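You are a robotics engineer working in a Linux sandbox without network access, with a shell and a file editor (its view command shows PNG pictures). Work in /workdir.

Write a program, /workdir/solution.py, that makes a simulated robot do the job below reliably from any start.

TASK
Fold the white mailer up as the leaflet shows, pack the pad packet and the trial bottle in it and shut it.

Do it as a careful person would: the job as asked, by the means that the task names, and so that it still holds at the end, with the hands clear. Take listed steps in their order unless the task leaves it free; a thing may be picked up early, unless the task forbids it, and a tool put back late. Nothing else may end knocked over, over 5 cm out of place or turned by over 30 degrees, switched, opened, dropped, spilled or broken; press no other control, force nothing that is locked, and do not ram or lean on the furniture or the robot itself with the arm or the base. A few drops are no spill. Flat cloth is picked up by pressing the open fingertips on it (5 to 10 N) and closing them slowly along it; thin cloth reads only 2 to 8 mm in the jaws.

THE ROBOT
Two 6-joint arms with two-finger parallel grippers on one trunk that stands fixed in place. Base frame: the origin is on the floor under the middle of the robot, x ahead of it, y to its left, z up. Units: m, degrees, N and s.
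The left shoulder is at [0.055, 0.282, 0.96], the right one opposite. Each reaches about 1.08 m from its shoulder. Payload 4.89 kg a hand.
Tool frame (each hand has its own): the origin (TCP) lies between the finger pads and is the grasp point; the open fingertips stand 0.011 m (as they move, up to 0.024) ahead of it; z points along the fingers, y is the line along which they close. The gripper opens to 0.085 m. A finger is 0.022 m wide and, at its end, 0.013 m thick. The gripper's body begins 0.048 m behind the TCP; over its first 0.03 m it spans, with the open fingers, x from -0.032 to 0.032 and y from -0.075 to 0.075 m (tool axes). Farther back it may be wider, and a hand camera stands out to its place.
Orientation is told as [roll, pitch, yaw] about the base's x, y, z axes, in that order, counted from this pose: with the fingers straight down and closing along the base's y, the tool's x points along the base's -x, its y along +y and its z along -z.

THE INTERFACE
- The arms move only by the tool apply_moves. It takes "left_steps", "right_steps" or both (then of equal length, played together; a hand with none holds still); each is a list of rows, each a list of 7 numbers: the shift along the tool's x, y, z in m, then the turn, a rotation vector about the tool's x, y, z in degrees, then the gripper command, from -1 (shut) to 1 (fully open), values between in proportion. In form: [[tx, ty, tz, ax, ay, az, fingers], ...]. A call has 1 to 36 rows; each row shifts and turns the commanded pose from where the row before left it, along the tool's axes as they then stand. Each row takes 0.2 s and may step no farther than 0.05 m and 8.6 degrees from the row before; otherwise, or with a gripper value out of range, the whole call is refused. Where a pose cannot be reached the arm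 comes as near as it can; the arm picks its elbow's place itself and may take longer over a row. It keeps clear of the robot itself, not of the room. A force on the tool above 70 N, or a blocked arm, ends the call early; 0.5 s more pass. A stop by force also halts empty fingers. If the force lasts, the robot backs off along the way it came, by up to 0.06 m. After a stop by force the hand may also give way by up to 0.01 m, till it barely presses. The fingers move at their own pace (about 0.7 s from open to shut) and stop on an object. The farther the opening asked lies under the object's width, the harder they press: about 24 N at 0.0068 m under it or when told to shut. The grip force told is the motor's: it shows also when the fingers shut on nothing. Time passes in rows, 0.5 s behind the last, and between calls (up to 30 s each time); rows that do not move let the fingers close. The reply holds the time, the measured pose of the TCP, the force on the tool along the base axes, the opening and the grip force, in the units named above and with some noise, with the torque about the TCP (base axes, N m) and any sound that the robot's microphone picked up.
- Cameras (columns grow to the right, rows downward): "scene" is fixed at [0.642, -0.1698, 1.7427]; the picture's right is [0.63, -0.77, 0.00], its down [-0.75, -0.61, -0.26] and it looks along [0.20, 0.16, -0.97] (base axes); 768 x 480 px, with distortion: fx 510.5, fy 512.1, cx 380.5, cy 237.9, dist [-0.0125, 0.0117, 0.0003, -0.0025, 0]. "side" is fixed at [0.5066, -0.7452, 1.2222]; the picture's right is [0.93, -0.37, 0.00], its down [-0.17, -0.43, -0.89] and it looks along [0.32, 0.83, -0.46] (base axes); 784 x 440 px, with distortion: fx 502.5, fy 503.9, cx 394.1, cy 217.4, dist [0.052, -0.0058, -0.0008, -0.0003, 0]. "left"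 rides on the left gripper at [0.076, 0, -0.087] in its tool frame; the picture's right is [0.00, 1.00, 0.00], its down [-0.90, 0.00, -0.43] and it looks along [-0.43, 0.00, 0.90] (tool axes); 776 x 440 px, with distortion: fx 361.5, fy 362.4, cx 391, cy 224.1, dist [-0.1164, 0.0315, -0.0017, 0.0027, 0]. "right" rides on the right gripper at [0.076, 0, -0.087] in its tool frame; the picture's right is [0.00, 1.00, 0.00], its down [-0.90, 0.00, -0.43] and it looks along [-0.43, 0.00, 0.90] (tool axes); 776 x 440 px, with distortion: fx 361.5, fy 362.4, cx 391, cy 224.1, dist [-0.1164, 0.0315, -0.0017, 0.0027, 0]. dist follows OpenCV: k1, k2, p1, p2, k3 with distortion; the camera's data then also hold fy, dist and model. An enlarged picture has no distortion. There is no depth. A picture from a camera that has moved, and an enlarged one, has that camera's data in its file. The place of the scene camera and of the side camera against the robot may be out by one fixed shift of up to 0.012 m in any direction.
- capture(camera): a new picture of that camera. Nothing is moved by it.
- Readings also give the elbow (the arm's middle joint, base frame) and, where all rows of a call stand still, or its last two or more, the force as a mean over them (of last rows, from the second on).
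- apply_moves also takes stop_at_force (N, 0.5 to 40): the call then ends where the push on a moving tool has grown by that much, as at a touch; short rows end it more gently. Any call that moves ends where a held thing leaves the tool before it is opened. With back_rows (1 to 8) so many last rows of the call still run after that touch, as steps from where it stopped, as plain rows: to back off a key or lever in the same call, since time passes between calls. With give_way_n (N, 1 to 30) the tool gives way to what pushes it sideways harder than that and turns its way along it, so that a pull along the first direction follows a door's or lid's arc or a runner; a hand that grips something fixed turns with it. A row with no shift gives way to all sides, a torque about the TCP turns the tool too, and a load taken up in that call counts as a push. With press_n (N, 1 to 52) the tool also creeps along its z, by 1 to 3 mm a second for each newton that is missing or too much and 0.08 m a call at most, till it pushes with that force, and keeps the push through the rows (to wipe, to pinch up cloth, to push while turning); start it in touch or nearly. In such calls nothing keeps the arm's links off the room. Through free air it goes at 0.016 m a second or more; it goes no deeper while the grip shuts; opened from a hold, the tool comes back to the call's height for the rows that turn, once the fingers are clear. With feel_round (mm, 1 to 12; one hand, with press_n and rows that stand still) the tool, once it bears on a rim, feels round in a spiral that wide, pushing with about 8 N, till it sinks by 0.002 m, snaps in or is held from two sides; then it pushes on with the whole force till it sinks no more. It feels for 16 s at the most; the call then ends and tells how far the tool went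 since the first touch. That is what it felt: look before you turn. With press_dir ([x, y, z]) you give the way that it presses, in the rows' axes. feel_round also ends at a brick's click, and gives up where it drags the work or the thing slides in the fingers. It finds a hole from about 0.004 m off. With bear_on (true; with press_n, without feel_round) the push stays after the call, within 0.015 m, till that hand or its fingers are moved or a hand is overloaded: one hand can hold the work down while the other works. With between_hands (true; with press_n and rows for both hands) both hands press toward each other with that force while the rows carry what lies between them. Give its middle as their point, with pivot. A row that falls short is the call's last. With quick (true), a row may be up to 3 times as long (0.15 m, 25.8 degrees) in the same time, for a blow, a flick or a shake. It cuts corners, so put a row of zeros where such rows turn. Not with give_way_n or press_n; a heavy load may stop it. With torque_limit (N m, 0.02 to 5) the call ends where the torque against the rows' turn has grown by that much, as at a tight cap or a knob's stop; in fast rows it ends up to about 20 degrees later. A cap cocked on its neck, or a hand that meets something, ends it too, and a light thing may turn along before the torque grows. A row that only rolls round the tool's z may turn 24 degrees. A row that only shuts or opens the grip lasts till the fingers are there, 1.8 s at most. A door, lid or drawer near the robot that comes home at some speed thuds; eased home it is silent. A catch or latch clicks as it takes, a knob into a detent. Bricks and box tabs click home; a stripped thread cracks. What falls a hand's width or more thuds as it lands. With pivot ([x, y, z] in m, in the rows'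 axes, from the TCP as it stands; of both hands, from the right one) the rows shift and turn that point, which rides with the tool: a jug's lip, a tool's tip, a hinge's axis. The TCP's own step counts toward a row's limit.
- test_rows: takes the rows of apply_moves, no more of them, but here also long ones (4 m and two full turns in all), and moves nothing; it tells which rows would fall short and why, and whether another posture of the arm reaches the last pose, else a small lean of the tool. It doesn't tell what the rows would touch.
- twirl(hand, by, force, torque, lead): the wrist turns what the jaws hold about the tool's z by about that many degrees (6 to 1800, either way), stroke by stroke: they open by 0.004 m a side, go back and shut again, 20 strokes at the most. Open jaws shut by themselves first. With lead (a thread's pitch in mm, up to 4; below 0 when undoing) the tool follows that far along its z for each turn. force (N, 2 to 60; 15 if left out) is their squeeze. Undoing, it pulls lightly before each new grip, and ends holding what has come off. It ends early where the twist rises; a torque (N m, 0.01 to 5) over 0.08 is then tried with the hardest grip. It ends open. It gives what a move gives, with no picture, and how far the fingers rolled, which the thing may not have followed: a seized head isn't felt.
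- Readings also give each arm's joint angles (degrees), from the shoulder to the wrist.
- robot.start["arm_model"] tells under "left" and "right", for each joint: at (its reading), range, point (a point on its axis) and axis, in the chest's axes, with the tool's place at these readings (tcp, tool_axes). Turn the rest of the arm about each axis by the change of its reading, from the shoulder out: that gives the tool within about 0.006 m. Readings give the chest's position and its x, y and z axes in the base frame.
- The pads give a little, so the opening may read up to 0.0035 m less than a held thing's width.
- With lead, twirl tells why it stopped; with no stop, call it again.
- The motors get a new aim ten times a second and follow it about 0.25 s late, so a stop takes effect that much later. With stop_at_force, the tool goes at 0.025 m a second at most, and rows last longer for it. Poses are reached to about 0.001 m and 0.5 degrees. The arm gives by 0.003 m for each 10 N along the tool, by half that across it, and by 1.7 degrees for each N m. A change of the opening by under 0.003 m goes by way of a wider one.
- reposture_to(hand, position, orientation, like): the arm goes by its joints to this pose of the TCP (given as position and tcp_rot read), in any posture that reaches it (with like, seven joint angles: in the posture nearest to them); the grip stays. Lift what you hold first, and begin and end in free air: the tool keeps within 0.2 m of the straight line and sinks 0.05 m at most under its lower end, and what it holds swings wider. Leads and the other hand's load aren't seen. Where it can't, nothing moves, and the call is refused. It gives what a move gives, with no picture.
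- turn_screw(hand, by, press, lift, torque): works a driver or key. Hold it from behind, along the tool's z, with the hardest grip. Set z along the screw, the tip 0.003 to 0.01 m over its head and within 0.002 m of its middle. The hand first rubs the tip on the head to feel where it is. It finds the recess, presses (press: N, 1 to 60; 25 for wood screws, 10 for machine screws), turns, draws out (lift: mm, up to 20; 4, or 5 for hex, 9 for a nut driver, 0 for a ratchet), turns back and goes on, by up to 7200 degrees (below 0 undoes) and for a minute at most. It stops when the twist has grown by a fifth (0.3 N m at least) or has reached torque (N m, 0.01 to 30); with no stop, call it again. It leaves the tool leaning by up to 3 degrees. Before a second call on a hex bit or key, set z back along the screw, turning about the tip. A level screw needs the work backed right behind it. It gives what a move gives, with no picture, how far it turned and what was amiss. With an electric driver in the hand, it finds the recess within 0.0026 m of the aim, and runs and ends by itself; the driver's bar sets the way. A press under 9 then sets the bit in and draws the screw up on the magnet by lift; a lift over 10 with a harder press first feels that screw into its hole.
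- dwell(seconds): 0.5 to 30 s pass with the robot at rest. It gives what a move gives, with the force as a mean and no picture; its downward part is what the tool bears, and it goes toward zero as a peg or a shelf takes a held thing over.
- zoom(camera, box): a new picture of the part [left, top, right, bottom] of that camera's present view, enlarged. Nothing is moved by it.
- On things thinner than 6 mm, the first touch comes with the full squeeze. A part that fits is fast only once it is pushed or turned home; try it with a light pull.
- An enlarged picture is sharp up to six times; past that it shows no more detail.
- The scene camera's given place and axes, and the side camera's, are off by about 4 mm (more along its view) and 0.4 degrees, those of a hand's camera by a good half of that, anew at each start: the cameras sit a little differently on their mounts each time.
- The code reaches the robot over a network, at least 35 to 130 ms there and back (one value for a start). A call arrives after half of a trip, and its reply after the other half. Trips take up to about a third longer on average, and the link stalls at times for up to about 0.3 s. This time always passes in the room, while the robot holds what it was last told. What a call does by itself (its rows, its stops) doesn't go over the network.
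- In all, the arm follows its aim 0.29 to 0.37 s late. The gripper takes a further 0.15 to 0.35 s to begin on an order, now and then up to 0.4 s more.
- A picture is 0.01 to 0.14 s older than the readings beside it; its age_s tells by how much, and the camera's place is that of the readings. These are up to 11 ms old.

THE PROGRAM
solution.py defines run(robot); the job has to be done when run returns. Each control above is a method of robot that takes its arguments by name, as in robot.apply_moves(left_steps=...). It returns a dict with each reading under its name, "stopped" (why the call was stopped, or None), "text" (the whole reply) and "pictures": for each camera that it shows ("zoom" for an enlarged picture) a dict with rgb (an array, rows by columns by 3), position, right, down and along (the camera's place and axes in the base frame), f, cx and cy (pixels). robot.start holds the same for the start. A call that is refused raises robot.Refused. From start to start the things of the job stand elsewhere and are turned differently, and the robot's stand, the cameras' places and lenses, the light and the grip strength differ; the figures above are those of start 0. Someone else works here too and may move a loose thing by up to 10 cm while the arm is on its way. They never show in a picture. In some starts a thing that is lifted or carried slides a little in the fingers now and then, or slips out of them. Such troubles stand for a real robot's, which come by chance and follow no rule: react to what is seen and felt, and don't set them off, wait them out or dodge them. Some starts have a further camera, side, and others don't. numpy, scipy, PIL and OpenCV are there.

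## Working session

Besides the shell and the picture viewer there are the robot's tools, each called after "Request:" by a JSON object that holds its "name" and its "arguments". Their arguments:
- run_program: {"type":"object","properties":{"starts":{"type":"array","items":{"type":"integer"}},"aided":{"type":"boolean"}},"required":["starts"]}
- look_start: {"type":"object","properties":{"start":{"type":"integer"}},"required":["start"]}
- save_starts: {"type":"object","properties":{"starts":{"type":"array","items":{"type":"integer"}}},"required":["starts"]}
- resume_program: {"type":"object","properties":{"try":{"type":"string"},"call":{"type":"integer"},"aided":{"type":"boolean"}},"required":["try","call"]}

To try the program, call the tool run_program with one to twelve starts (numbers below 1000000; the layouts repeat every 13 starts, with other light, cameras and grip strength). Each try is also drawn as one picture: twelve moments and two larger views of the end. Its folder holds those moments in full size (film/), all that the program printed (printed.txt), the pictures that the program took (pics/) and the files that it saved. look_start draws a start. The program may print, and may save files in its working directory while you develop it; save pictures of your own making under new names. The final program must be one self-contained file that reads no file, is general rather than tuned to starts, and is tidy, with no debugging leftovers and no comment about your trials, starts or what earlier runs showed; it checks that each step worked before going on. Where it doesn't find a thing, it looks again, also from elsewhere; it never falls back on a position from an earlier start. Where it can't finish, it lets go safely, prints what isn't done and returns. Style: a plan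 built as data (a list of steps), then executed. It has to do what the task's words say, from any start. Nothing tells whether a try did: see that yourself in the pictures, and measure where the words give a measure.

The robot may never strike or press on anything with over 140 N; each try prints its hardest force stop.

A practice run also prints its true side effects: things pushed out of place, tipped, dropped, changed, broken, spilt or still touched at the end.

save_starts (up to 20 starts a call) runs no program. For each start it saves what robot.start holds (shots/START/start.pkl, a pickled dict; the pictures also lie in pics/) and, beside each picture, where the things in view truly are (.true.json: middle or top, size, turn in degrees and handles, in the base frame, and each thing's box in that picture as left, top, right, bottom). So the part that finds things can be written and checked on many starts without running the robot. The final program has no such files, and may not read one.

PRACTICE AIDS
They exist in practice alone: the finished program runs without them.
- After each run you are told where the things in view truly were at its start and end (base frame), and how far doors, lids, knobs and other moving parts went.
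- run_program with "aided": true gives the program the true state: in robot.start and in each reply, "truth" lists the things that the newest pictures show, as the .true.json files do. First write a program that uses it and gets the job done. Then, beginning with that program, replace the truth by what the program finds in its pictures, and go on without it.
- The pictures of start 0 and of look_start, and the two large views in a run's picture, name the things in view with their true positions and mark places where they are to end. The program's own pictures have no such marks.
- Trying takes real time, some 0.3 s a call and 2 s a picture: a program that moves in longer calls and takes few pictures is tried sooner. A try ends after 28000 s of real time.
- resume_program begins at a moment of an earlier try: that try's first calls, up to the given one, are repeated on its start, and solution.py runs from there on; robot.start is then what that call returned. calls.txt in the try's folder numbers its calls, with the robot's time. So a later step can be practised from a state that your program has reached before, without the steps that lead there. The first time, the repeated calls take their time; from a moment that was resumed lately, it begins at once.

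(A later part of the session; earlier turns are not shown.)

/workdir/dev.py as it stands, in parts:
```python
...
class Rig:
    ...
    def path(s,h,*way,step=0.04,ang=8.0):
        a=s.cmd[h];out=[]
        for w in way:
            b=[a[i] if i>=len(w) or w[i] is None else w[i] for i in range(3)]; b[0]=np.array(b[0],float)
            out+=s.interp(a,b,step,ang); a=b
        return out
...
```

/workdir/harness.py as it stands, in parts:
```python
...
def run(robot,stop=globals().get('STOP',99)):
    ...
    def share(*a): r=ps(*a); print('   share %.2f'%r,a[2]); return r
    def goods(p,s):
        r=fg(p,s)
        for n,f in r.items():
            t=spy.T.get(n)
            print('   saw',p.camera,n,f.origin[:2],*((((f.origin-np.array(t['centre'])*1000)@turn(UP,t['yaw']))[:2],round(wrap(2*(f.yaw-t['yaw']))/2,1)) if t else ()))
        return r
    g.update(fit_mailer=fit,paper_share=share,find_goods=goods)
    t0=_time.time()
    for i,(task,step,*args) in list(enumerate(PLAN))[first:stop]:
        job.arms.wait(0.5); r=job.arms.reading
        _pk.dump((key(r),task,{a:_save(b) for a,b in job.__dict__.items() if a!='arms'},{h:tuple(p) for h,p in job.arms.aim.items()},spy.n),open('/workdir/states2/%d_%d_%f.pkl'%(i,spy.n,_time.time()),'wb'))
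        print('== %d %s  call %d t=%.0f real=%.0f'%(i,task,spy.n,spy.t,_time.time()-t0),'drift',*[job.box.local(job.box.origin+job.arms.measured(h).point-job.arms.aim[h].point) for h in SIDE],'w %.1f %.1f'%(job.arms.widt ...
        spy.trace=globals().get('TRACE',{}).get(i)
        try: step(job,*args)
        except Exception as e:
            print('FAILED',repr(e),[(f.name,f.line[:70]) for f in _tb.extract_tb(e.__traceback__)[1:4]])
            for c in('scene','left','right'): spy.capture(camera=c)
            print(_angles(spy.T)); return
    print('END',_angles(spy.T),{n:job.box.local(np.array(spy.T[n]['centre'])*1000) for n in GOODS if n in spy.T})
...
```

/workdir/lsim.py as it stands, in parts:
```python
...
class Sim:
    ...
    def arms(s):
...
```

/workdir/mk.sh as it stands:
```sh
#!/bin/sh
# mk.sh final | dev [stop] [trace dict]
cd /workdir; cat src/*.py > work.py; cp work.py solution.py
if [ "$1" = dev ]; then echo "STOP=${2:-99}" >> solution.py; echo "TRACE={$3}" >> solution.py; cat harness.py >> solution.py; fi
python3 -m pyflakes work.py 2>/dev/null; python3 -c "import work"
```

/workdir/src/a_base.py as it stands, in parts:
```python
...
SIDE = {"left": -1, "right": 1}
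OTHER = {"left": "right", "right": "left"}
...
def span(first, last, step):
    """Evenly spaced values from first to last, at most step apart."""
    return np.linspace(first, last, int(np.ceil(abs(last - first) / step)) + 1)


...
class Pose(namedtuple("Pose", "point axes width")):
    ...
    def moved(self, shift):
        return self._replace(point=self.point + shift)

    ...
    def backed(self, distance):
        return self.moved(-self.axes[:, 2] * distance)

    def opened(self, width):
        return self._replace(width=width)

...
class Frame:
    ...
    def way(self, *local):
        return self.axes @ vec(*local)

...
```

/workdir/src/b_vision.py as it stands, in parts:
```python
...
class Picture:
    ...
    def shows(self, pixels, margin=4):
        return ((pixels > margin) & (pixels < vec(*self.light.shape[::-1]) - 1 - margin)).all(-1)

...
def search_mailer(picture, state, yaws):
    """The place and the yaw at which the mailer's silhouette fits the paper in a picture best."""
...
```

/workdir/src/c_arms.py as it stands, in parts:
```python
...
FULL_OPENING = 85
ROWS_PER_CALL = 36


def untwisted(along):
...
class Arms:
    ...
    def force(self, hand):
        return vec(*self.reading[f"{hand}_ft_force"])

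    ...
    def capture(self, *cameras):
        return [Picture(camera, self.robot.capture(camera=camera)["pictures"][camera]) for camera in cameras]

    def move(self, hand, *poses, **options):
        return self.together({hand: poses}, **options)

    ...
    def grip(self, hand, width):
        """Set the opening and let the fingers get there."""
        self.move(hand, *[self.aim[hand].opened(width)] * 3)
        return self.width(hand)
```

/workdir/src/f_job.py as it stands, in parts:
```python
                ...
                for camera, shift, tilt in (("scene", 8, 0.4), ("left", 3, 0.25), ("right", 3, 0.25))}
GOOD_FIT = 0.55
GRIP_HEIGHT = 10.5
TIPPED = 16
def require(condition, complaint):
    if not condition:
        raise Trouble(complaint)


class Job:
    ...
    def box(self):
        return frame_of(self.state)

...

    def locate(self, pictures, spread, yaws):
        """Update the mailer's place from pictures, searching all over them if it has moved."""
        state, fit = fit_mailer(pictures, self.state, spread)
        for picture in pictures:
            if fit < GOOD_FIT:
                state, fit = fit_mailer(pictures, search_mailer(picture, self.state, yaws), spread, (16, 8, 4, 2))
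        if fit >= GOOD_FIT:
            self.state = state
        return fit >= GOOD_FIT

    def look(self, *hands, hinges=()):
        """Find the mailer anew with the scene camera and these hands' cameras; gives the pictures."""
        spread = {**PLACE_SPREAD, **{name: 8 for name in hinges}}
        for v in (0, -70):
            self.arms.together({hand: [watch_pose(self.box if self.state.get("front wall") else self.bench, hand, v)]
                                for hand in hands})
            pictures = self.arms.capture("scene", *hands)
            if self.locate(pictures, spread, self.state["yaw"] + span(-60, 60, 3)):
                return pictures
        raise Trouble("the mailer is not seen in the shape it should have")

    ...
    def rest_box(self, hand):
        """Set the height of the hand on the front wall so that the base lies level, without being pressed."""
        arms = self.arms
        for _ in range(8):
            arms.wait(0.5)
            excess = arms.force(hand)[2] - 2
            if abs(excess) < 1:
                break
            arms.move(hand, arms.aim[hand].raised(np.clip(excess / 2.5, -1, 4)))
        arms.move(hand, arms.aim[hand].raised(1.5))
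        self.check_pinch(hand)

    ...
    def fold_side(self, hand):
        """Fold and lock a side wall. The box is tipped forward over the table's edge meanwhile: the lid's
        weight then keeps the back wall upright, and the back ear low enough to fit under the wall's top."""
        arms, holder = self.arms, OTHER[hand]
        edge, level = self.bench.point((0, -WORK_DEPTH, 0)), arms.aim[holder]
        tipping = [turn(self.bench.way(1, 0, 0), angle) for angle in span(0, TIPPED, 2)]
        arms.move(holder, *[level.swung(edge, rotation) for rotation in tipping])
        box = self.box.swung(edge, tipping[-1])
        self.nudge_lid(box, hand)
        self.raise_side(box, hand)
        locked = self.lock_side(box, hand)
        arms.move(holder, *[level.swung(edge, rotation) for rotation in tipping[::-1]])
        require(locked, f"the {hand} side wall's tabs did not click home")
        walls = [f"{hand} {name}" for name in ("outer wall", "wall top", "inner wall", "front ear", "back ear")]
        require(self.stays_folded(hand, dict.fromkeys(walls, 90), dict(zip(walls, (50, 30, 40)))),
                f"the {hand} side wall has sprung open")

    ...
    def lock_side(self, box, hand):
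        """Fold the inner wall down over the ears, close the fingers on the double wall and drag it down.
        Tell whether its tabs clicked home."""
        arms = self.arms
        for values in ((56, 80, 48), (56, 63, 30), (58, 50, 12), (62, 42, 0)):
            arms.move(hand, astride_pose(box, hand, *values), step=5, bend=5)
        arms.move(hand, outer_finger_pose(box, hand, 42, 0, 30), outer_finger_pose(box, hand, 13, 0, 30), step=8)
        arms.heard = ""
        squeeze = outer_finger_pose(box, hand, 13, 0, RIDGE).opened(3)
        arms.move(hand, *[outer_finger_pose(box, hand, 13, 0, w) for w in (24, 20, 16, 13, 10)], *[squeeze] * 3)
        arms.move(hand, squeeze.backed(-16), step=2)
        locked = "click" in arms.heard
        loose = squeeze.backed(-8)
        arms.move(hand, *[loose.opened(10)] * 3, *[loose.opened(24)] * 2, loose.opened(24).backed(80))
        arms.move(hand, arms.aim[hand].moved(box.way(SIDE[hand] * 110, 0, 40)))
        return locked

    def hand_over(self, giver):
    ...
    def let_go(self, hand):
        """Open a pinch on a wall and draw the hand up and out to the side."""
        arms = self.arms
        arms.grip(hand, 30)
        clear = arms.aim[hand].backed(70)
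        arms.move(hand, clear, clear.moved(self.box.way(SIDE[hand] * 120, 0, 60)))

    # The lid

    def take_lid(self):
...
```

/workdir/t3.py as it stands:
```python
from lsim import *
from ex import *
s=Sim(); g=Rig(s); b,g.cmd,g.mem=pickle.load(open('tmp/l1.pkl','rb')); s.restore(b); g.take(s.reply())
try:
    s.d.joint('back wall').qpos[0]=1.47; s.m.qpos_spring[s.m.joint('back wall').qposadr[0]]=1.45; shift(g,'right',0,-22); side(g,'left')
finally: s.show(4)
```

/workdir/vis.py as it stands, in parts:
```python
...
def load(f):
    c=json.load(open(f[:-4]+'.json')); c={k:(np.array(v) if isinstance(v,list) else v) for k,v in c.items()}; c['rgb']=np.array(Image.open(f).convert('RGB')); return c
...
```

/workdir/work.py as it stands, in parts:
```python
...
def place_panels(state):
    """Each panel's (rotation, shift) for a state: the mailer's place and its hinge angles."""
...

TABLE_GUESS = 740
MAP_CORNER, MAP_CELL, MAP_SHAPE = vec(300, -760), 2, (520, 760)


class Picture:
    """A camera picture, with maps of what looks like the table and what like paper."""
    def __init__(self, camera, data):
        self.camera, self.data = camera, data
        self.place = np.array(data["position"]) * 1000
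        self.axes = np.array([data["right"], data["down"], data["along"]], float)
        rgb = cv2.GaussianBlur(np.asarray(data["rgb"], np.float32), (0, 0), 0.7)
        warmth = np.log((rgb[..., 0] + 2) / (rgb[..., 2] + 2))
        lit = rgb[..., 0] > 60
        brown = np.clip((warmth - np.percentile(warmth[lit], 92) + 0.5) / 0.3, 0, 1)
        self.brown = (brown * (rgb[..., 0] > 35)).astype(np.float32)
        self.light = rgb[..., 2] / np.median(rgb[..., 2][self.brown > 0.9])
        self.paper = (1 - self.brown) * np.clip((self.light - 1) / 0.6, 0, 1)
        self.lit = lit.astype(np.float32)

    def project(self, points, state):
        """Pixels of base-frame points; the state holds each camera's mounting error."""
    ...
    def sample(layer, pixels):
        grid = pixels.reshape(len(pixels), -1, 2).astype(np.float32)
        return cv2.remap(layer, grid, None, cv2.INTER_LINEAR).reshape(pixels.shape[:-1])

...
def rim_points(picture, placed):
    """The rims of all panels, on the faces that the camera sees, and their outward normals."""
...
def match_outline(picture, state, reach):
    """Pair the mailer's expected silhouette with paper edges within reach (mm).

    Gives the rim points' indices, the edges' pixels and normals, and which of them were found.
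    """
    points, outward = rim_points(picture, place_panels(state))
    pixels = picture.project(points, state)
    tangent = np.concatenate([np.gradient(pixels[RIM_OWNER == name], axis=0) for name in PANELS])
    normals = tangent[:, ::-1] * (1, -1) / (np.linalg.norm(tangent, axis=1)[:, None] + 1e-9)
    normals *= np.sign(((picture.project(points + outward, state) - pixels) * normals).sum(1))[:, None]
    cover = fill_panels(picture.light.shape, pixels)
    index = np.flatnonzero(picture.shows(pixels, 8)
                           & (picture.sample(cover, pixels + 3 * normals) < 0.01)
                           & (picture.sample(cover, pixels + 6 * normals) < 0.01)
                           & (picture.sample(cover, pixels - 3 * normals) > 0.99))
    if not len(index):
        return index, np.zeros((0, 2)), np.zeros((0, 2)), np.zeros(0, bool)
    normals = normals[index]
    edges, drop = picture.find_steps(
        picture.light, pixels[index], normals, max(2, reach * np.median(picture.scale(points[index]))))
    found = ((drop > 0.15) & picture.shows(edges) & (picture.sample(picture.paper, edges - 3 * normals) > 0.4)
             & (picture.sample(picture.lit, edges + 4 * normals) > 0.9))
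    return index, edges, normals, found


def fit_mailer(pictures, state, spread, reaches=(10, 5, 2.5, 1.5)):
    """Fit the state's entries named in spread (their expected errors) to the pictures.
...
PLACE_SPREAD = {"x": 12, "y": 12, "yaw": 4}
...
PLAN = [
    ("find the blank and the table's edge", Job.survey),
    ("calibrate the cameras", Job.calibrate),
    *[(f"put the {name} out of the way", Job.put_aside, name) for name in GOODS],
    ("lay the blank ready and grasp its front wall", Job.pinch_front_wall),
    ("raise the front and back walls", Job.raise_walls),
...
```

```bash
cd /workdir && cat vis.py && ls runs/049_start0/pics | tail -16 && cat > tmp/ov.py <<'E'
import sys,glob,json,pickle,os
sys.path.insert(0,'/workdir')
from work import *
from PIL import Image
def pic(f):
    d=json.load(open(f[:-4]+'.json')); d['rgb']=np.array(Image.open(f).convert('RGB'))
    return Picture(f[:-4].split('_')[-1],d)
def draw(p,state,crop=True,k=2):
    idx,edges,normals,found=match_outline(p,state,1.5)
    px=p.project(rim_points(p,place_panels(state))[0],state)
    im=cv2.resize(p.data['rgb'],None,fx=k,fy=k,interpolation=cv2.INTER_CUBIC)
    miss=abs(((px[idx]-edges)*normals).sum(1))
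    for q,f,m in zip(px[idx],found,miss):
        cv2.circle(im,tuple(np.int32(q*k+k/2)),2,(0,255,0) if f and m<1.5 else (0,0,255) if f else (255,0,0),-1)
    if crop:
        a=np.clip(px.min(0)-25,0,None).astype(int)*k; b=(px.max(0)+25).astype(int)*k; im=im[a[1]:b[1],a[0]:b[0]]
    return im
def laststate():
    f=sorted(glob.glob('/workdir/states2/*.pkl'),key=os.path.getmtime)[-1]; return pickle.load(open(f,'rb'))[2]['state']
def side_by_side(ims,h=600):
    Image.fromarray(np.hstack([cv2.resize(m,(int(m.shape[1]*h/m.shape[0]),h)) for m in ims])).save('/workdir/tmp/m.png')
E
cat tmp/ov.py > tmp/a.py; cat >> tmp/a.py <<'E'
s=laststate(); s.update(dict.fromkeys([f'left {n}' for n in ("outer wall", "wall top", "inner wall", "front ear", "back ear")],90))
fs=sorted(glob.glob('/workdir/runs/049_start0/pics/*.png'))[-9:]; print(fs)
P=[pic(f) for f in fs[1:3]]
s,q=fit_mailer(P,s,{**PLACE_SPREAD,'back wall':8}); print(q)
side_by_side([draw(p,s) for p in P])
E
python3 tmp/a.py
```

```text
import numpy as np, cv2, json, pickle, glob
from PIL import Image
def load(f):
    c=json.load(open(f[:-4]+'.json')); c={k:(np.array(v) if isinstance(v,list) else v) for k,v in c.items()}; c['rgb']=np.array(Image.open(f).convert('RGB')); return c
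def project(c,P):
    d=P-c['position']; z=d@c['along']; z=np.where(z>1e-3,z,np.nan)
    x=d@c['right']/z; y=d@c['down']/z
    if 'dist' in c:
        k1,k2,p1,p2,k3=c['dist']; r=x*x+y*y; s=1+r*(k1+r*(k2+r*k3))
        x,y=x*s+2*p1*x*y+p2*(r+2*x*x),y*s+p1*(r+2*y*y)+2*p2*x*y
    return np.stack([c['cx']+c['f']*x,c['cy']+c.get('fy',c['f'])*y],-1)
def rect(c,o,eu,ev,w,h,res):
    U,V=np.meshgrid((np.arange(w)-(w-1)/2)*res,((h-1)/2-np.arange(h))*res)
    q=np.nan_to_num(project(c,o+U[...,None]*eu+V[...,None]*ev),nan=-9).astype(np.float32)
    return cv2.remap(c['rgb'],q[...,0],q[...,1],cv2.INTER_LINEAR)
def truth(i):
    T={}
    for f in glob.glob(f'/workdir/shots/{i}/pics/*.true.json'):
        for t in json.load(open(f))['things']: T[t['name']]=t
    return T
199_scene.json
199_scene.png
200_left.json
200_left.png
202_left.json
202_left.png
203_scene.json
203_scene.png
204_left.json
204_left.png
205_scene.json
205_scene.png
206_left.json
206_left.png
207_right.json
207_right.png
['/workdir/runs/049_start0/pics/198_left.png', '/workdir/runs/049_start0/pics/199_scene.png', '/workdir/runs/049_start0/pics/200_left.png', '/workdir/runs/049_start0/pics/202_left.png', '/workdir/runs/049_start0/pics/203_scene.png', '/workdir/runs/049_start0/pics/204_left.png', '/workdir/runs/049_start0/pics/205_scene.png', '/workdir/runs/049_start0/pics/206_left.png', '/workdir/runs/049_start0/pics/207_right.png']
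0.5341426403641881
```

View /workdir/tmp/m.png

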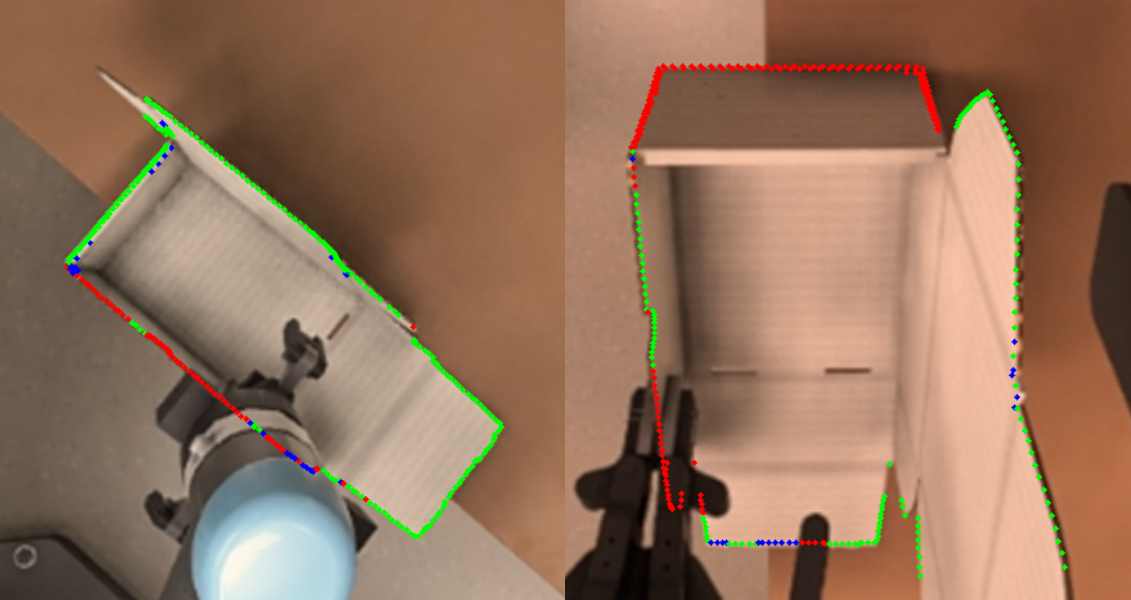

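```bash
cd /workdir && cat tmp/t3.py; python3 - <<'E'
p='/workdir/src/b_vision.py'
s=open(p).read()
s=s.replace("""        self.light = rgb[..., 2] / np.median(rgb[..., 2][self.brown > 0.9])
        self.paper = (1 - self.brown) * np.clip((self.light - 1) / 0.6, 0, 1)
""","""        scaled = rgb / np.median(rgb[self.brown > 0.9], axis=0)
        self.light = scaled[..., 2] - MIX * scaled[..., 0]
        self.paper = (1 - self.brown) * np.clip((scaled[..., 2] - 1) / 0.6, 0, 1)
""")
s=s.replace("TABLE_GUESS = 740\n","TABLE_GUESS = 740\nMIX = 1\n")
s=s.replace("(picture.sample(picture.paper, edges - 3 * normals) > 0.4)","(picture.sample(picture.brown, edges - 3 * normals) < 0.4)")
open(p,'w').write(s)
E
./mk.sh dev 16; cat tmp/ov.py > tmp/a.py; cat >> tmp/a.py <<'E'
import work
s0=laststate(); s0.update(dict.fromkeys([f'left {n}' for n in ("outer wall", "wall top", "inner wall", "front ear", "back ear")],90))
fs=sorted(glob.glob('/workdir/runs/049_start0/pics/*.png'))[-9:]
for work.MIX in (0,0.5,0.75,1):
  for g in (fs[4:6],fs[1:3]):
    P=[pic(f) for f in g]
    s,q=fit_mailer(P,s0,{**PLACE_SPREAD,'back wall':8}); print(work.MIX,q,[round(s[k],1) for k in ('x','y','yaw','back wall')])
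side_by_side([draw(p,s) for p in P])
E
python3 tmp/a.py
```

```text
import sys,time; sys.path.insert(0,'/workdir')
from work import *
import vis,pickle
np.set_printoptions(suppress=True)
for i in range(int(sys.argv[1]),int(sys.argv[2])):
    T=vis.truth(i); m=T['white mailer']; st=pickle.load(open(f'shots/{i}/start.pkl','rb')); t=time.time()
    P=[Picture(c,st['pictures'][c]) for c in('scene','left','right')]
    s=search_mailer(P[0],{'x':0,'y':0,'z':740},range(-180,180,3)); t1=time.time()
    e=lambda s:np.round([s['x']-m['centre'][0]*1000,s['y']-m['centre'][1]*1000,wrap(s['yaw']-m['yaw'])],1)
    sp={'x':20,'y':20,'yaw':5,'z':5}
    for c,(a,b) in(('scene',(8,.4)),('left',(2,.25)),('right',(2,.25))): sp.update({(c,k):a if k<3 else b for k in range(6)})
    f,q=fit_mailer(P,s,sp,(16,8,4,2)); t2=time.time()
    ed=[find_edge([p],f) for p in P]; t3=time.time()
    print(i,e(s),e(f),'z %.1f q %.2f'%(f['z'],q),'t %.1f %.1f %.1f'%(t1-t,t2-t1,t3-t2),[x and np.round(x,2).tolist() for x in ed],round(P[0].place[0]))
    for p in P:
        for n,g in find_goods(p,f).items():
            if n not in T: print('   ??',p.camera,n,g.origin); continue
            print('     ',p.camera,n,np.round((g.origin-np.array(T[n]['centre'])*1000)@turn(UP,T[n]['yaw']),1)[:2],round(wrap(2*(g.yaw-T[n]['yaw']))/2,1),end=';')
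    print()
0 0.510148849797023 [np.float64(605.2), np.float64(2.1), np.float64(-89.4), np.float64(88.1)]
0 0.5893129770992367 [np.float64(604.1), np.float64(1.8), np.float64(-89.4), np.float64(87.7)]
0.5 0.4812332439678284 [np.float64(604.9), np.float64(2.0), np.float64(-89.5), np.float64(88.0)]
0.5 0.5926493108728943 [np.float64(604.2), np.float64(1.8), np.float64(-89.4), np.float64(87.7)]
0.75 0.45989304812834225 [np.float64(604.7), np.float64(1.9), np.float64(-89.5), np.float64(87.9)]
0.75 0.5865237366003063 [np.float64(604.1), np.float64(1.9), np.float64(-89.4), np.float64(87.7)]
1 0.44161073825503355 [np.float64(604.4), np.float64(1.9), np.float64(-89.5), np.float64(87.8)]
1 0.5620214395099541 [np.float64(604.1), np.float64(1.8), np.float64(-89.4), np.float64(87.7)]
```

View /workdir/tmp/m.png

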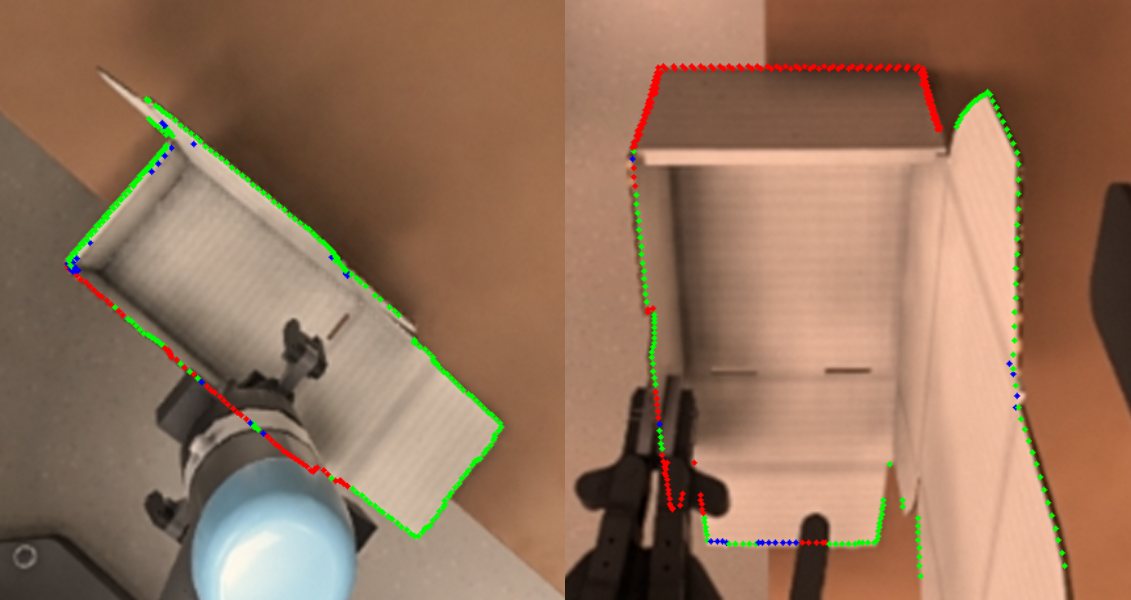

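```bash
cd /workdir && python3 - <<'E'
p='/workdir/src/b_vision.py'
s=open(p).read()
s=s.replace("""        scaled = rgb / np.median(rgb[self.brown > 0.9], axis=0)
        self.light = scaled[..., 2] - MIX * scaled[..., 0]
        self.paper = (1 - self.brown) * np.clip((scaled[..., 2] - 1) / 0.6, 0, 1)
""","""        self.light = rgb[..., 2] / np.median(rgb[..., 2][self.brown > 0.9])
        self.paper = (1 - self.brown) * np.clip((self.light - 1) / 0.6, 0, 1)
""")
s=s.replace("TABLE_GUESS = 740\nMIX = 1\n","TABLE_GUESS = 740\n")
s=s.replace("(picture.sample(picture.brown, edges - 3 * normals) < 0.4)","(picture.sample(picture.paper, edges - 3 * normals) > 0.4)")
open(p,'w').write(s)
p='/workdir/src/f_job.py'
s=open(p).read()
a=s.index('    def locate('); b=s.index('    def look(')
s=s[:a]+'''    def locate(self, pictures, spread, yaws):
        """Update the mailer's place from pictures, searching all over them if it may have moved.
        Once it has walls, some are in shade, and less of its outline shows."""
        sure, enough = (0.5, 0.33) if self.state.get("front wall") else (0.7, 0.55)
        fits = [fit_mailer(pictures, self.state, spread)]
        for picture in pictures:
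            if fits[-1][1] < sure:
                guess = search_mailer(picture, self.state, yaws)
                fits.append(fit_mailer(pictures, guess, spread, (16, 12, 8, 5, 2.5, 1.5)))
        state, fit = max(fits, key=lambda result: result[1])
        if fit >= enough:
            self.state = state
        return fit >= enough

'''+s[b:]
s=s.replace("GOOD_FIT = 0.55\n","")
open(p,'w').write(s)
E
./mk.sh dev 99 "13:1"; grep -n "==" runs/049_start0/printed.txt | cut -c1-100
```

```text
2:== 5 raise the front and back walls  call 94 t=117 real=1 drift [ 0.4  1.5 -2. ] [ 0.5 -0.2  0.5] 
7:== 6 fold the left back ear in  call 111 t=179 real=69 drift [ 0.4  1.1 -0.3] [-0.2 -0.6 -1.4] w 8
10:== 7 fold the left front ear in  call 119 t=197 real=95 drift [1.6 1.7 0.1] [-0.  -0.6 -1.5] w 85
13:== 8 draw the box to the table's edge  call 126 t=213 real=117 drift [ 0.5  0.5 -0.2] [ 0.2 -0.6 
14:== 9 fold and lock the left side wall  call 128 t=216 real=121 drift [ 0.4  0.5 -0.2] [ 0.5 -0.  
```

```bash
cd /workdir && head -3 runs/049_start0/calls.txt; grep -n dwell runs/049_start0/calls.txt | tail -14; cat > steps.py <<'E'
import sys,glob,re
for run in glob.glob('/workdir/runs/%03d_*'%int(sys.argv[1])):
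    C=[l.split() for l in open(run+'/calls.txt') if 'dwell' in l]; out=[]
    for l in open(run+'/printed.txt'):
        m=re.match(r'== (\d+) .* t=([\d.]+)',l)
        if m: out.append('%s:%s'%(m[1],min(C,key=lambda c:abs(float(c[1])-float(m[2])))[0]))
    print(run.split('/')[-1],*out)
E
sed -i 's/call %d t=%.0f real/call %d t=%.1f real/' harness.py; ./mk.sh dev 99 "13:1"; python3 steps.py 49
```

```text
1 1.2 s dwell
2 3.3 s apply_moves
3 3.4 s capture
6:6 8.3 s dwell
24:24 32.6 s dwell
46:46 59.4 s dwell
68:68 84.4 s dwell
92:92 115.9 s dwell
93:93 117.0 s dwell
99:99 161.8 s dwell
101:101 169.9 s dwell
103:103 172.0 s dwell
105:105 174.0 s dwell
110:110 178.6 s dwell
118:118 196.7 s dwell
125:125 212.8 s dwell
127:127 216.5 s dwell
049_start0 5:93 6:110 7:118 8:125 9:127
```

Request:
{"name": "resume_program", "arguments": {"try": "049_start0", "call": 127, "aided": true}}

```text
start 0: the program ran to its end; ended at 274 s after 31 calls; force stops 0; side effects: mailer on the floor; picture: runs/050_start0/film.png
truly, at the start (base frame, m): white mailer middle [0.729, -0.036, 0.741], turned -55.0 degrees; pad packet middle [0.857, 0.331, 0.749], turned 96.0 degrees; white mailer inside top [0.732, -0.034, 0.742], turned -55.0 degrees; trial bottle middle [0.777, -0.314, 0.75], turned 146.0 degrees; white mailer left inner wall middle [0.623, 0.117, 0.741], turned to -0.0 degrees (shut 90.0, open 0.0); white mailer left wall top middle [0.642, 0.089, 0.741], turned to -0.0 degrees (shut 90.0, open 0.0); white mailer right front ear middle [0.721, -0.172, 0.741], turned to -0.0 degrees (shut 90.0, open 0.0); white mailer left outer wall middle [0.662, 0.061, 0.741], turned to -0.0 degrees (shut 90.0, open 0.0); white mailer left back ear middle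 [0.737, 0.1, 0.741], turned to 0.0 degrees (shut 90.0, open 0.0); white mailer front wall middle [0.659, -0.085, 0.741], turned to 0.0 degrees (shut 90.0, open 0.0); white mailer left lid wing middle [0.811, 0.145, 0.741], turned to 0.0 degrees (shut 90.0, open 0.0); white mailer left front ear middle [0.599, 0.004, 0.741], turned to -0.0 degrees (shut 90.0, open 0.0); white mailer right outer wall middle [0.796, -0.133, 0.741], turned to -0.0 degrees (shut 90.0, open 0.0); white mailer right wall top middle [0.816, -0.161, 0.741], turned to 0.0 degrees (shut 90.0, open 0.0); white mailer right inner wall middle [0.835, -0.189, 0.741], turned to 0.0 degrees (shut 90.0, open 0.0); white mailer back wall middle [0.799, 0.013, 0.741], turned to -0.0 degrees (shut 90.0, open 0.0)
truly, at the end (base frame, m): white mailer middle [0.604, 0.205, 0.055], turned -79.0 degrees; pad packet middle [0.854, 0.38, 0.749], turned 180.0 degrees; white mailer inside top [0.603, 0.205, 0.059], turned -79.0 degrees; trial bottle middle [0.775, -0.379, 0.75], turned 180.0 degrees
truly, parts that move: white mailer left inner wall turns from 90 (shut) to 0 (open) degrees: -0 at the start, -0 to 104.6 on the way, 92.5 at the end; white mailer left wall top turns from 90 (shut) to 0 (open) degrees: -0 at the start, -0 to 100.6 on the way, 86.8 at the end; white mailer right front ear turns from 90 (shut) to 0 (open) degrees: -0 at the start, -0 to 1.1 on the way, 1.1 at the end; white mailer left outer wall turns from 90 (shut) to 0 (open) degrees: -0 at the start, -0.1 to 90.4 on the way, 89.5 at the end; white mailer left back ear turns from 90 (shut) to 0 (open) degrees: 0 at the start, 0 to 162.1 on the way, 89.5 at the end; white mailer front wall turns from 90 (shut) to 0 (open)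 degrees: 0 at the start, -70.4 to 90.1 on the way, 90.1 at the end; white mailer left lid wing turns from 90 (shut) to 0 (open) degrees: 0 at the start, 0 to 7.7 on the way, 0.4 at the end; white mailer left front ear turns from 90 (shut) to 0 (open) degrees: -0 at the start, -0 to 150.3 on the way, 89.5 at the end
resume at fold and lock the left side wall 0.0006009252125772908
== 9 fold and lock the left side wall  call 129 t=217.5 real=1 drift [ 0.7  0.7 -0.7] [ 0.4 -0.2 -1.3] w 85.3 2.2
   force 145 [ -1.9 -15.8   2.6] [ 1.4 14.9  1.6]
   heard 146 click, click
   force 146 [ -3.6 -15.4   9.3] [ 1.5 15.9  0.6]
   force 147 [  1.3 -11.1  -7.9] [-2.5  9.2 11.3]
   stop 148 stopped in row 3 (right hand): the held thing left the tool; the commanded pose is now the measured one
   heard 151 thud, thud
   fit #153 q=0.04 [608.8  -8.6 740.1 -91.4] {'back wall': 79} err [213.5   9.9 -12.4] tilt 90 | 
   fit #153 q=0.18 [519.  547.7 740.1 -67.7] {'back wall': 80} err [-349.4   51.1   11.3] tilt 90 | 
   fit #153 q=0.15 [1115.2  -61.8  740.1  -43.2] {'back wall': 86} err [555.3 155.3  35.8] tilt 90 | 
   fit #156 q=0.04 [611.2  -3.5 740.1 -92. ] {'back wall': 79} err [208.1  14.5 -13. ] tilt 90 | 
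   fit #156 q=0.06 [ 442.5 -195.   740.1  -41.5] {'back wall': 75} err [ 144.2 -406.6   37.5] tilt 90 | 
   fit #156 q=0.03 [506.7 204.2 740.1 -48.6] {'back wall': 81} err [-63.7 -73.5  30.4] tilt 90 | 
FAILED Trouble('the mailer is not seen in the shape it should have') [('fold_side', 'require(self.stays_folded(hand, dict.fromkeys(walls, 90), dict(zip(wal'), ('stays_folded', 'pictures = self.look(hand, hinges=["back wall"])'), ('look', 'raise Trouble("the mailer is not seen in the shape it should have")')]
```

```bash
cd /workdir && ls runs/050_start0/film; tail -32 runs/050_start0/calls.txt | head -26
```

```text
00_115s.png
01_126s.png
02_171s.png
03_182s.png
04_193s.png
05_204s.png
06_227s.png
07_242s.png
08_255s.png
09_268s.png
10_274s.png
11_274s.png
127 216.4 s dwell
128 217.5 s dwell
129 220.1 s apply_moves
130 223.1 s apply_moves
131 225.0 s apply_moves
132 227.4 s apply_moves
133 231.2 s apply_moves
134 233.8 s apply_moves
135 235.1 s apply_moves
136 238.9 s apply_moves
137 241.4 s apply_moves
138 244.6 s apply_moves
139 245.8 s apply_moves
140 247.3 s apply_moves
141 248.8 s apply_moves
142 250.8 s apply_moves
143 252.5 s apply_moves
144 254.9 s apply_moves
145 257.2 s apply_moves
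146 259.6 s apply_moves
147 261.3 s apply_moves
148 262.2 s apply_moves
149 264.8 s apply_moves
150 268.0 s apply_moves
151 268.1 s capture
152 268.3 s capture
```

View /workdir/runs/050_start0/film.png

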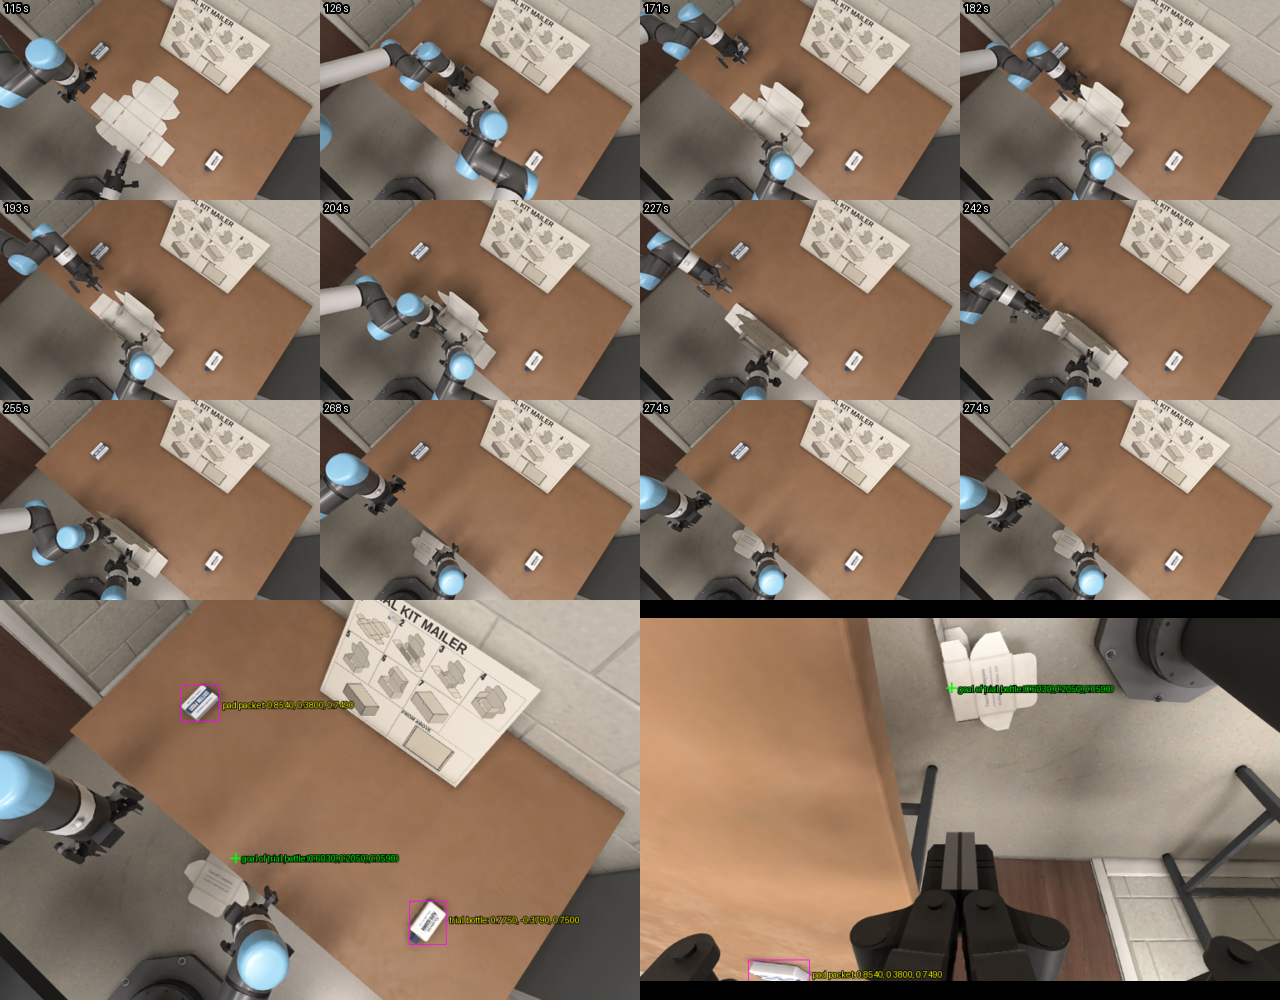

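```bash
cd /workdir && python3 - <<'E'
p='/workdir/src/f_job.py'
s=open(p).read()
s=s.replace('''        arms, holder = self.arms, OTHER[hand]
        edge, level''','''        arms, holder = self.arms, OTHER[hand]
        self.look(hand, hinges=["back wall"])
        edge, level''')
s=s.replace('''        arms.move(hand, squeeze.backed(-16), step=2)
        locked = "click" in arms.heard
        loose = squeeze.backed(-8)
        arms.move(hand, *[loose.opened(10)] * 3, *[loose.opened(24)] * 2, loose.opened(24).backed(80))
        arms.move(hand, arms.aim[hand].moved(box.way(SIDE[hand] * 110, 0, 40)))
        return locked
''','''        squeeze = squeeze.moved(box.way(arms.force(hand) @ box.way(1, 0, 0) / STIFFNESS, 0, 0))
        arms.move(hand, squeeze, squeeze.backed(-16), squeeze.backed(-9), step=2)
        self.let_go(hand)
        return "click" in arms.heard
''')
s=s.replace('''        arms.grip(hand, 30)
        clear = arms.aim[hand].backed(70)
        arms.move(hand, clear, clear.moved(self.box.way(SIDE[hand] * 120, 0, 60)))
''','''        arms.grip(hand, 30)
        arms.move(hand, arms.aim[hand].backed(30), step=10)
        require(np.linalg.norm(arms.force(hand)) < 4, "the fingers are caught in the box")
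        clear = arms.aim[hand].backed(50)
        arms.move(hand, clear, clear.moved(self.box.way(SIDE[hand] * 120, 0, 60)))
''')
s=s.replace("excess / 2.5","excess / STIFFNESS")
open(p,'w').write(s)
p='/workdir/src/c_arms.py'
s=open(p).read()
s=s.replace("ROWS_PER_CALL = 36\n","ROWS_PER_CALL = 36\nSTIFFNESS = 2.7  # N per mm that an arm gives\n")
open(p,'w').write(s)
s=open('/workdir/harness.py').read()
s=s.replace("    t0=_time.time()\n","""    t0=_time.time()
    if first>=6 and 'fold and lock' not in PLAN[first][0]:
        pics=job.arms.capture('scene',*SIDE); job.locate(pics,{**PLACE_SPREAD,'back wall':8},job.state['yaw']+span(-30,30,3))
""")
open('/workdir/harness.py','w').write(s)
E
./mk.sh dev 99 "13:1"
```

```text
(no output)
```

Request:
{"name": "resume_program", "arguments": {"try": "049_start0", "call": 127, "aided": true}}

```text
start 0: the program ran to its end; ended at 400 s after 116 calls; force stops 0; side effects: mailer front is still touched; mailer left inner is still touched; picture: runs/051_start0/film.png
truly, at the start (base frame, m): white mailer middle [0.729, -0.036, 0.741], turned -55.0 degrees; pad packet middle [0.857, 0.331, 0.749], turned 96.0 degrees; white mailer inside top [0.732, -0.034, 0.742], turned -55.0 degrees; trial bottle middle [0.777, -0.314, 0.75], turned 146.0 degrees; white mailer left inner wall middle [0.623, 0.117, 0.741], turned to -0.0 degrees (shut 90.0, open 0.0); white mailer left wall top middle [0.642, 0.089, 0.741], turned to -0.0 degrees (shut 90.0, open 0.0); white mailer right front ear middle [0.721, -0.172, 0.741], turned to -0.0 degrees (shut 90.0, open 0.0); white mailer left outer wall middle [0.662, 0.061, 0.741], turned to -0.0 degrees (shut 90.0, open 0.0); white mailer left back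 ear middle [0.737, 0.1, 0.741], turned to 0.0 degrees (shut 90.0, open 0.0); white mailer front wall middle [0.659, -0.085, 0.741], turned to 0.0 degrees (shut 90.0, open 0.0); white mailer left lid wing middle [0.811, 0.145, 0.741], turned to 0.0 degrees (shut 90.0, open 0.0); white mailer left front ear middle [0.599, 0.004, 0.741], turned to -0.0 degrees (shut 90.0, open 0.0); white mailer right outer wall middle [0.796, -0.133, 0.741], turned to -0.0 degrees (shut 90.0, open 0.0); white mailer right wall top middle [0.816, -0.161, 0.741], turned to 0.0 degrees (shut 90.0, open 0.0); white mailer right inner wall middle [0.835, -0.189, 0.741], turned to 0.0 degrees (shut 90.0, open 0.0); white mailer back wall middle [0.799, 0.013, 0.741], turned to -0.0 degrees (shut 90.0, open 0.0)
truly, at the end (base frame, m): white mailer middle [0.606, -0.01, 0.743], turned -90.0 degrees; pad packet middle [0.854, 0.38, 0.749], turned 180.0 degrees; white mailer inside top [0.61, -0.01, 0.744], turned -90.0 degrees; trial bottle middle [0.775, -0.379, 0.75], turned 180.0 degrees; white mailer left front ear middle [0.574, 0.073, 0.776], turned to 89.4 degrees (shut 90.0, open 0.0); white mailer front wall middle [0.55, -0.01, 0.776], turned to 85.1 degrees (shut 90.0, open 0.0); white mailer left wall top middle [0.607, 0.074, 0.807], turned to 88.3 degrees (shut 90.0, open 0.0); white mailer left inner wall middle [0.606, 0.071, 0.775], turned to 91.0 degrees (shut 90.0, open 0.0); white mailer left outer wall middle [0.606, 0.076, 0.775], turned to 89.6 degrees (shut 90.0, open 0.0); white mailer left back ear middle [0.637, 0.074, 0.773], turned to 89.5 degrees (shut 90.0, open 0.0); white mailer back wall middle [0.662, -0.01, 0.773], turned to 87.4 degrees (shut 90.0,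 open 0.0); white mailer left lid wing middle [0.666, 0.092, 0.858], turned to 1.1 degrees (shut 90.0, open 0.0); white mailer right front ear middle [0.575, -0.094, 0.776], turned to 89.4 degrees (shut 90.0, open 0.0); white mailer lid middle [0.667, -0.01, 0.857], turned to 1.3 degrees (shut 90.0, open 0.0); white mailer right inner wall middle [0.607, -0.091, 0.775], turned to 92.0 degrees (shut 90.0, open 0.0); white mailer right wall top middle [0.608, -0.094, 0.807], turned to 87.7 degrees (shut 90.0, open 0.0)
truly, parts that move: white mailer left inner wall turns from 90 (shut) to 0 (open) degrees: -0 at the start, -0 to 107.1 on the way, 91 at the end; white mailer left wall top turns from 90 (shut) to 0 (open) degrees: -0 at the start, -0 to 98.9 on the way, 88.3 at the end; white mailer right front ear turns from 90 (shut) to 0 (open) degrees: -0 at the start, -0 to 162.4 on the way, 89.4 at the end; white mailer left outer wall turns from 90 (shut) to 0 (open) degrees: -0 at the start, -0 to 90.4 on the way, 89.6 at the end; white mailer left back ear turns from 90 (shut) to 0 (open) degrees: 0 at the start, 0 to 90.5 on the way, 89.5 at the end; white mailer front wall turns from 90 (shut) to 0 (open) degrees: 0 at the start, 0 to 87.1 on the way, 85.1 at the end; white mailer left lid wing turns from 90 (shut) to 0 (open) degrees: 0 at the start, 0 to 10 on the way, 1.1 at the end; white mailer left front ear turns from 90 (shut) to 0 (open) degrees: -0 at the start, -0 to 92.5 on the way, 89.4 at the end
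24 L1078 ('r', array([3., 0., 2.]), 6.2) [ 0.2 -0.7  3.9] -0.5 12 Fw=84 LBe=90 LFe=89 Liw=91 Low=90 Lwt=88 RBe=90 RFe=90 Riw=104 Row=90 Rwt=76
   heard 225 click, click
  .226 L1080 ('r', array([3., 0., 4.]), 6.2) [ 0.2 -0.7  3.9] 0.5 12 Bw=87 Fw=84 LBe=90 LFe=89 Liw=91 Low=90 Lwt=88 RBe=90 RFe=90 Riw=92 Row=90 Rwt=88
  .228 L1098 ('r', array([-1., -0.,  1.]), 29.4) [0.2 0.3 3.9] -0.5 12 Bw=87 Fw=84 LBe=90 LFe=89 Liw=91 Low=90 Lwt=88 RBe=90 RFe=89 Riw=92 Row=90 Rwt=88
  .230 L1099 ('r', array([-1., -1., -1.]), 29.4) [ 0.2 -0.7  3.9] -0.5 12 Fw=84 LBe=90 LFe=89 Liw=91 Low=90 Lwt=88 RBe=90 RFe=89 Riw=92 Row=90 Rwt=88
  .232 L1102 ('r', array([-0.,  1.,  0.]), 29.4) [ 1.2 -0.8  3.9] -0.5 12 Bw=87 Fw=84 LBe=90 LFe=89 Liw=91 Low=90 Lwt=88 RFe=89 Riw=92
  .234 L1037 ('l', array([0., 0., 2.]), 2.0) [0.2 1.2 2.9] -0.5 2 Bw=87 Fw=85 LBe=90 LFe=89 Liw=91 Low=90 Lwt=88 RFe=89 Riw=92
  .236 L753 ('r', array([0., 0., 0.]), 85.1) [0.2 1.2 2.9] -0.5 2 Bw=87 Fw=85 LBe=90 LFe=89 Liw=91 Low=90 Lwt=88 RFe=89 Riw=92 Rwt=88
   fit #238 q=0.30 [606.8  -8.1 740.1 -89.8] {'back wall': 87} err [-1.9  0.8  0.2] tilt 2 | Bw=87 Fw=85 LBe=90 LFe=89 Liw=91 Low=90 Lwt=88 RFe=89 Riw=92 Rwt=88
   fit #238 q=0.31 [606.8  -8.1 740.1 -89.8] {'back wall': 87} err [-1.9  0.8  0.2] tilt 2 | Bw=87 Fw=85 LBe=90 LFe=89 Liw=91 Low=90 Lwt=88 RFe=89 Riw=92 Rwt=88
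   fit #238 q=0.30 [606.8  -8.1 740.1 -89.8] {'back wall': 87} err [-1.9  0.8  0.2] tilt 2 | Bw=87 Fw=85 LBe=90 LFe=89 Liw=91 Low=90 Lwt=88 RFe=89 Riw=92 Rwt=88
  .240 L753 ('r', array([-0.,  0., -0.]), 85.1) [0.2 1.2 2.9] -0.5 2 Bw=87 Fw=85 LBe=90 LFe=89 Liw=91 Low=90 Lwt=88 RFe=89 Riw=92 Rwt=88
   fit #242 q=0.28 [606.8  -7.9 740.1 -89.8] {'back wall': 87} err [-2.1  0.8  0.2] tilt 2 | Bw=87 Fw=85 LBe=90 LFe=89 Liw=91 Low=90 Lwt=88 RFe=89 Riw=92 Rwt=88
   fit #242 q=0.28 [606.8  -7.9 740.1 -89.8] {'back wall': 87} err [-2.1  0.8  0.2] tilt 2 | Bw=87 Fw=85 LBe=90 LFe=89 Liw=91 Low=90 Lwt=88 RFe=89 Riw=92 Rwt=88
   fit #242 q=0.28 [606.8  -7.9 740.1 -89.8] {'back wall': 87} err [-2.1  0.8  0.2] tilt 2 | Bw=87 Fw=85 LBe=90 LFe=89 Liw=91 Low=90 Lwt=88 RFe=89 Riw=92 Rwt=88
FAILED Trouble('the mailer is not seen in the shape it should have') [('fold_side', 'require(self.stays_folded(hand, dict.fromkeys(walls, 90), dict(zip(wal'), ('stays_folded', 'pictures = self.look(hand, hinges=["back wall"])'), ('look', 'raise Trouble("the mailer is not seen in the shape it should have")')]
Bw=87 Fw=85 LBe=90 LFe=89 Liw=91 Low=90 Lwt=88 RFe=89 Riw=92 Rwt=88
```

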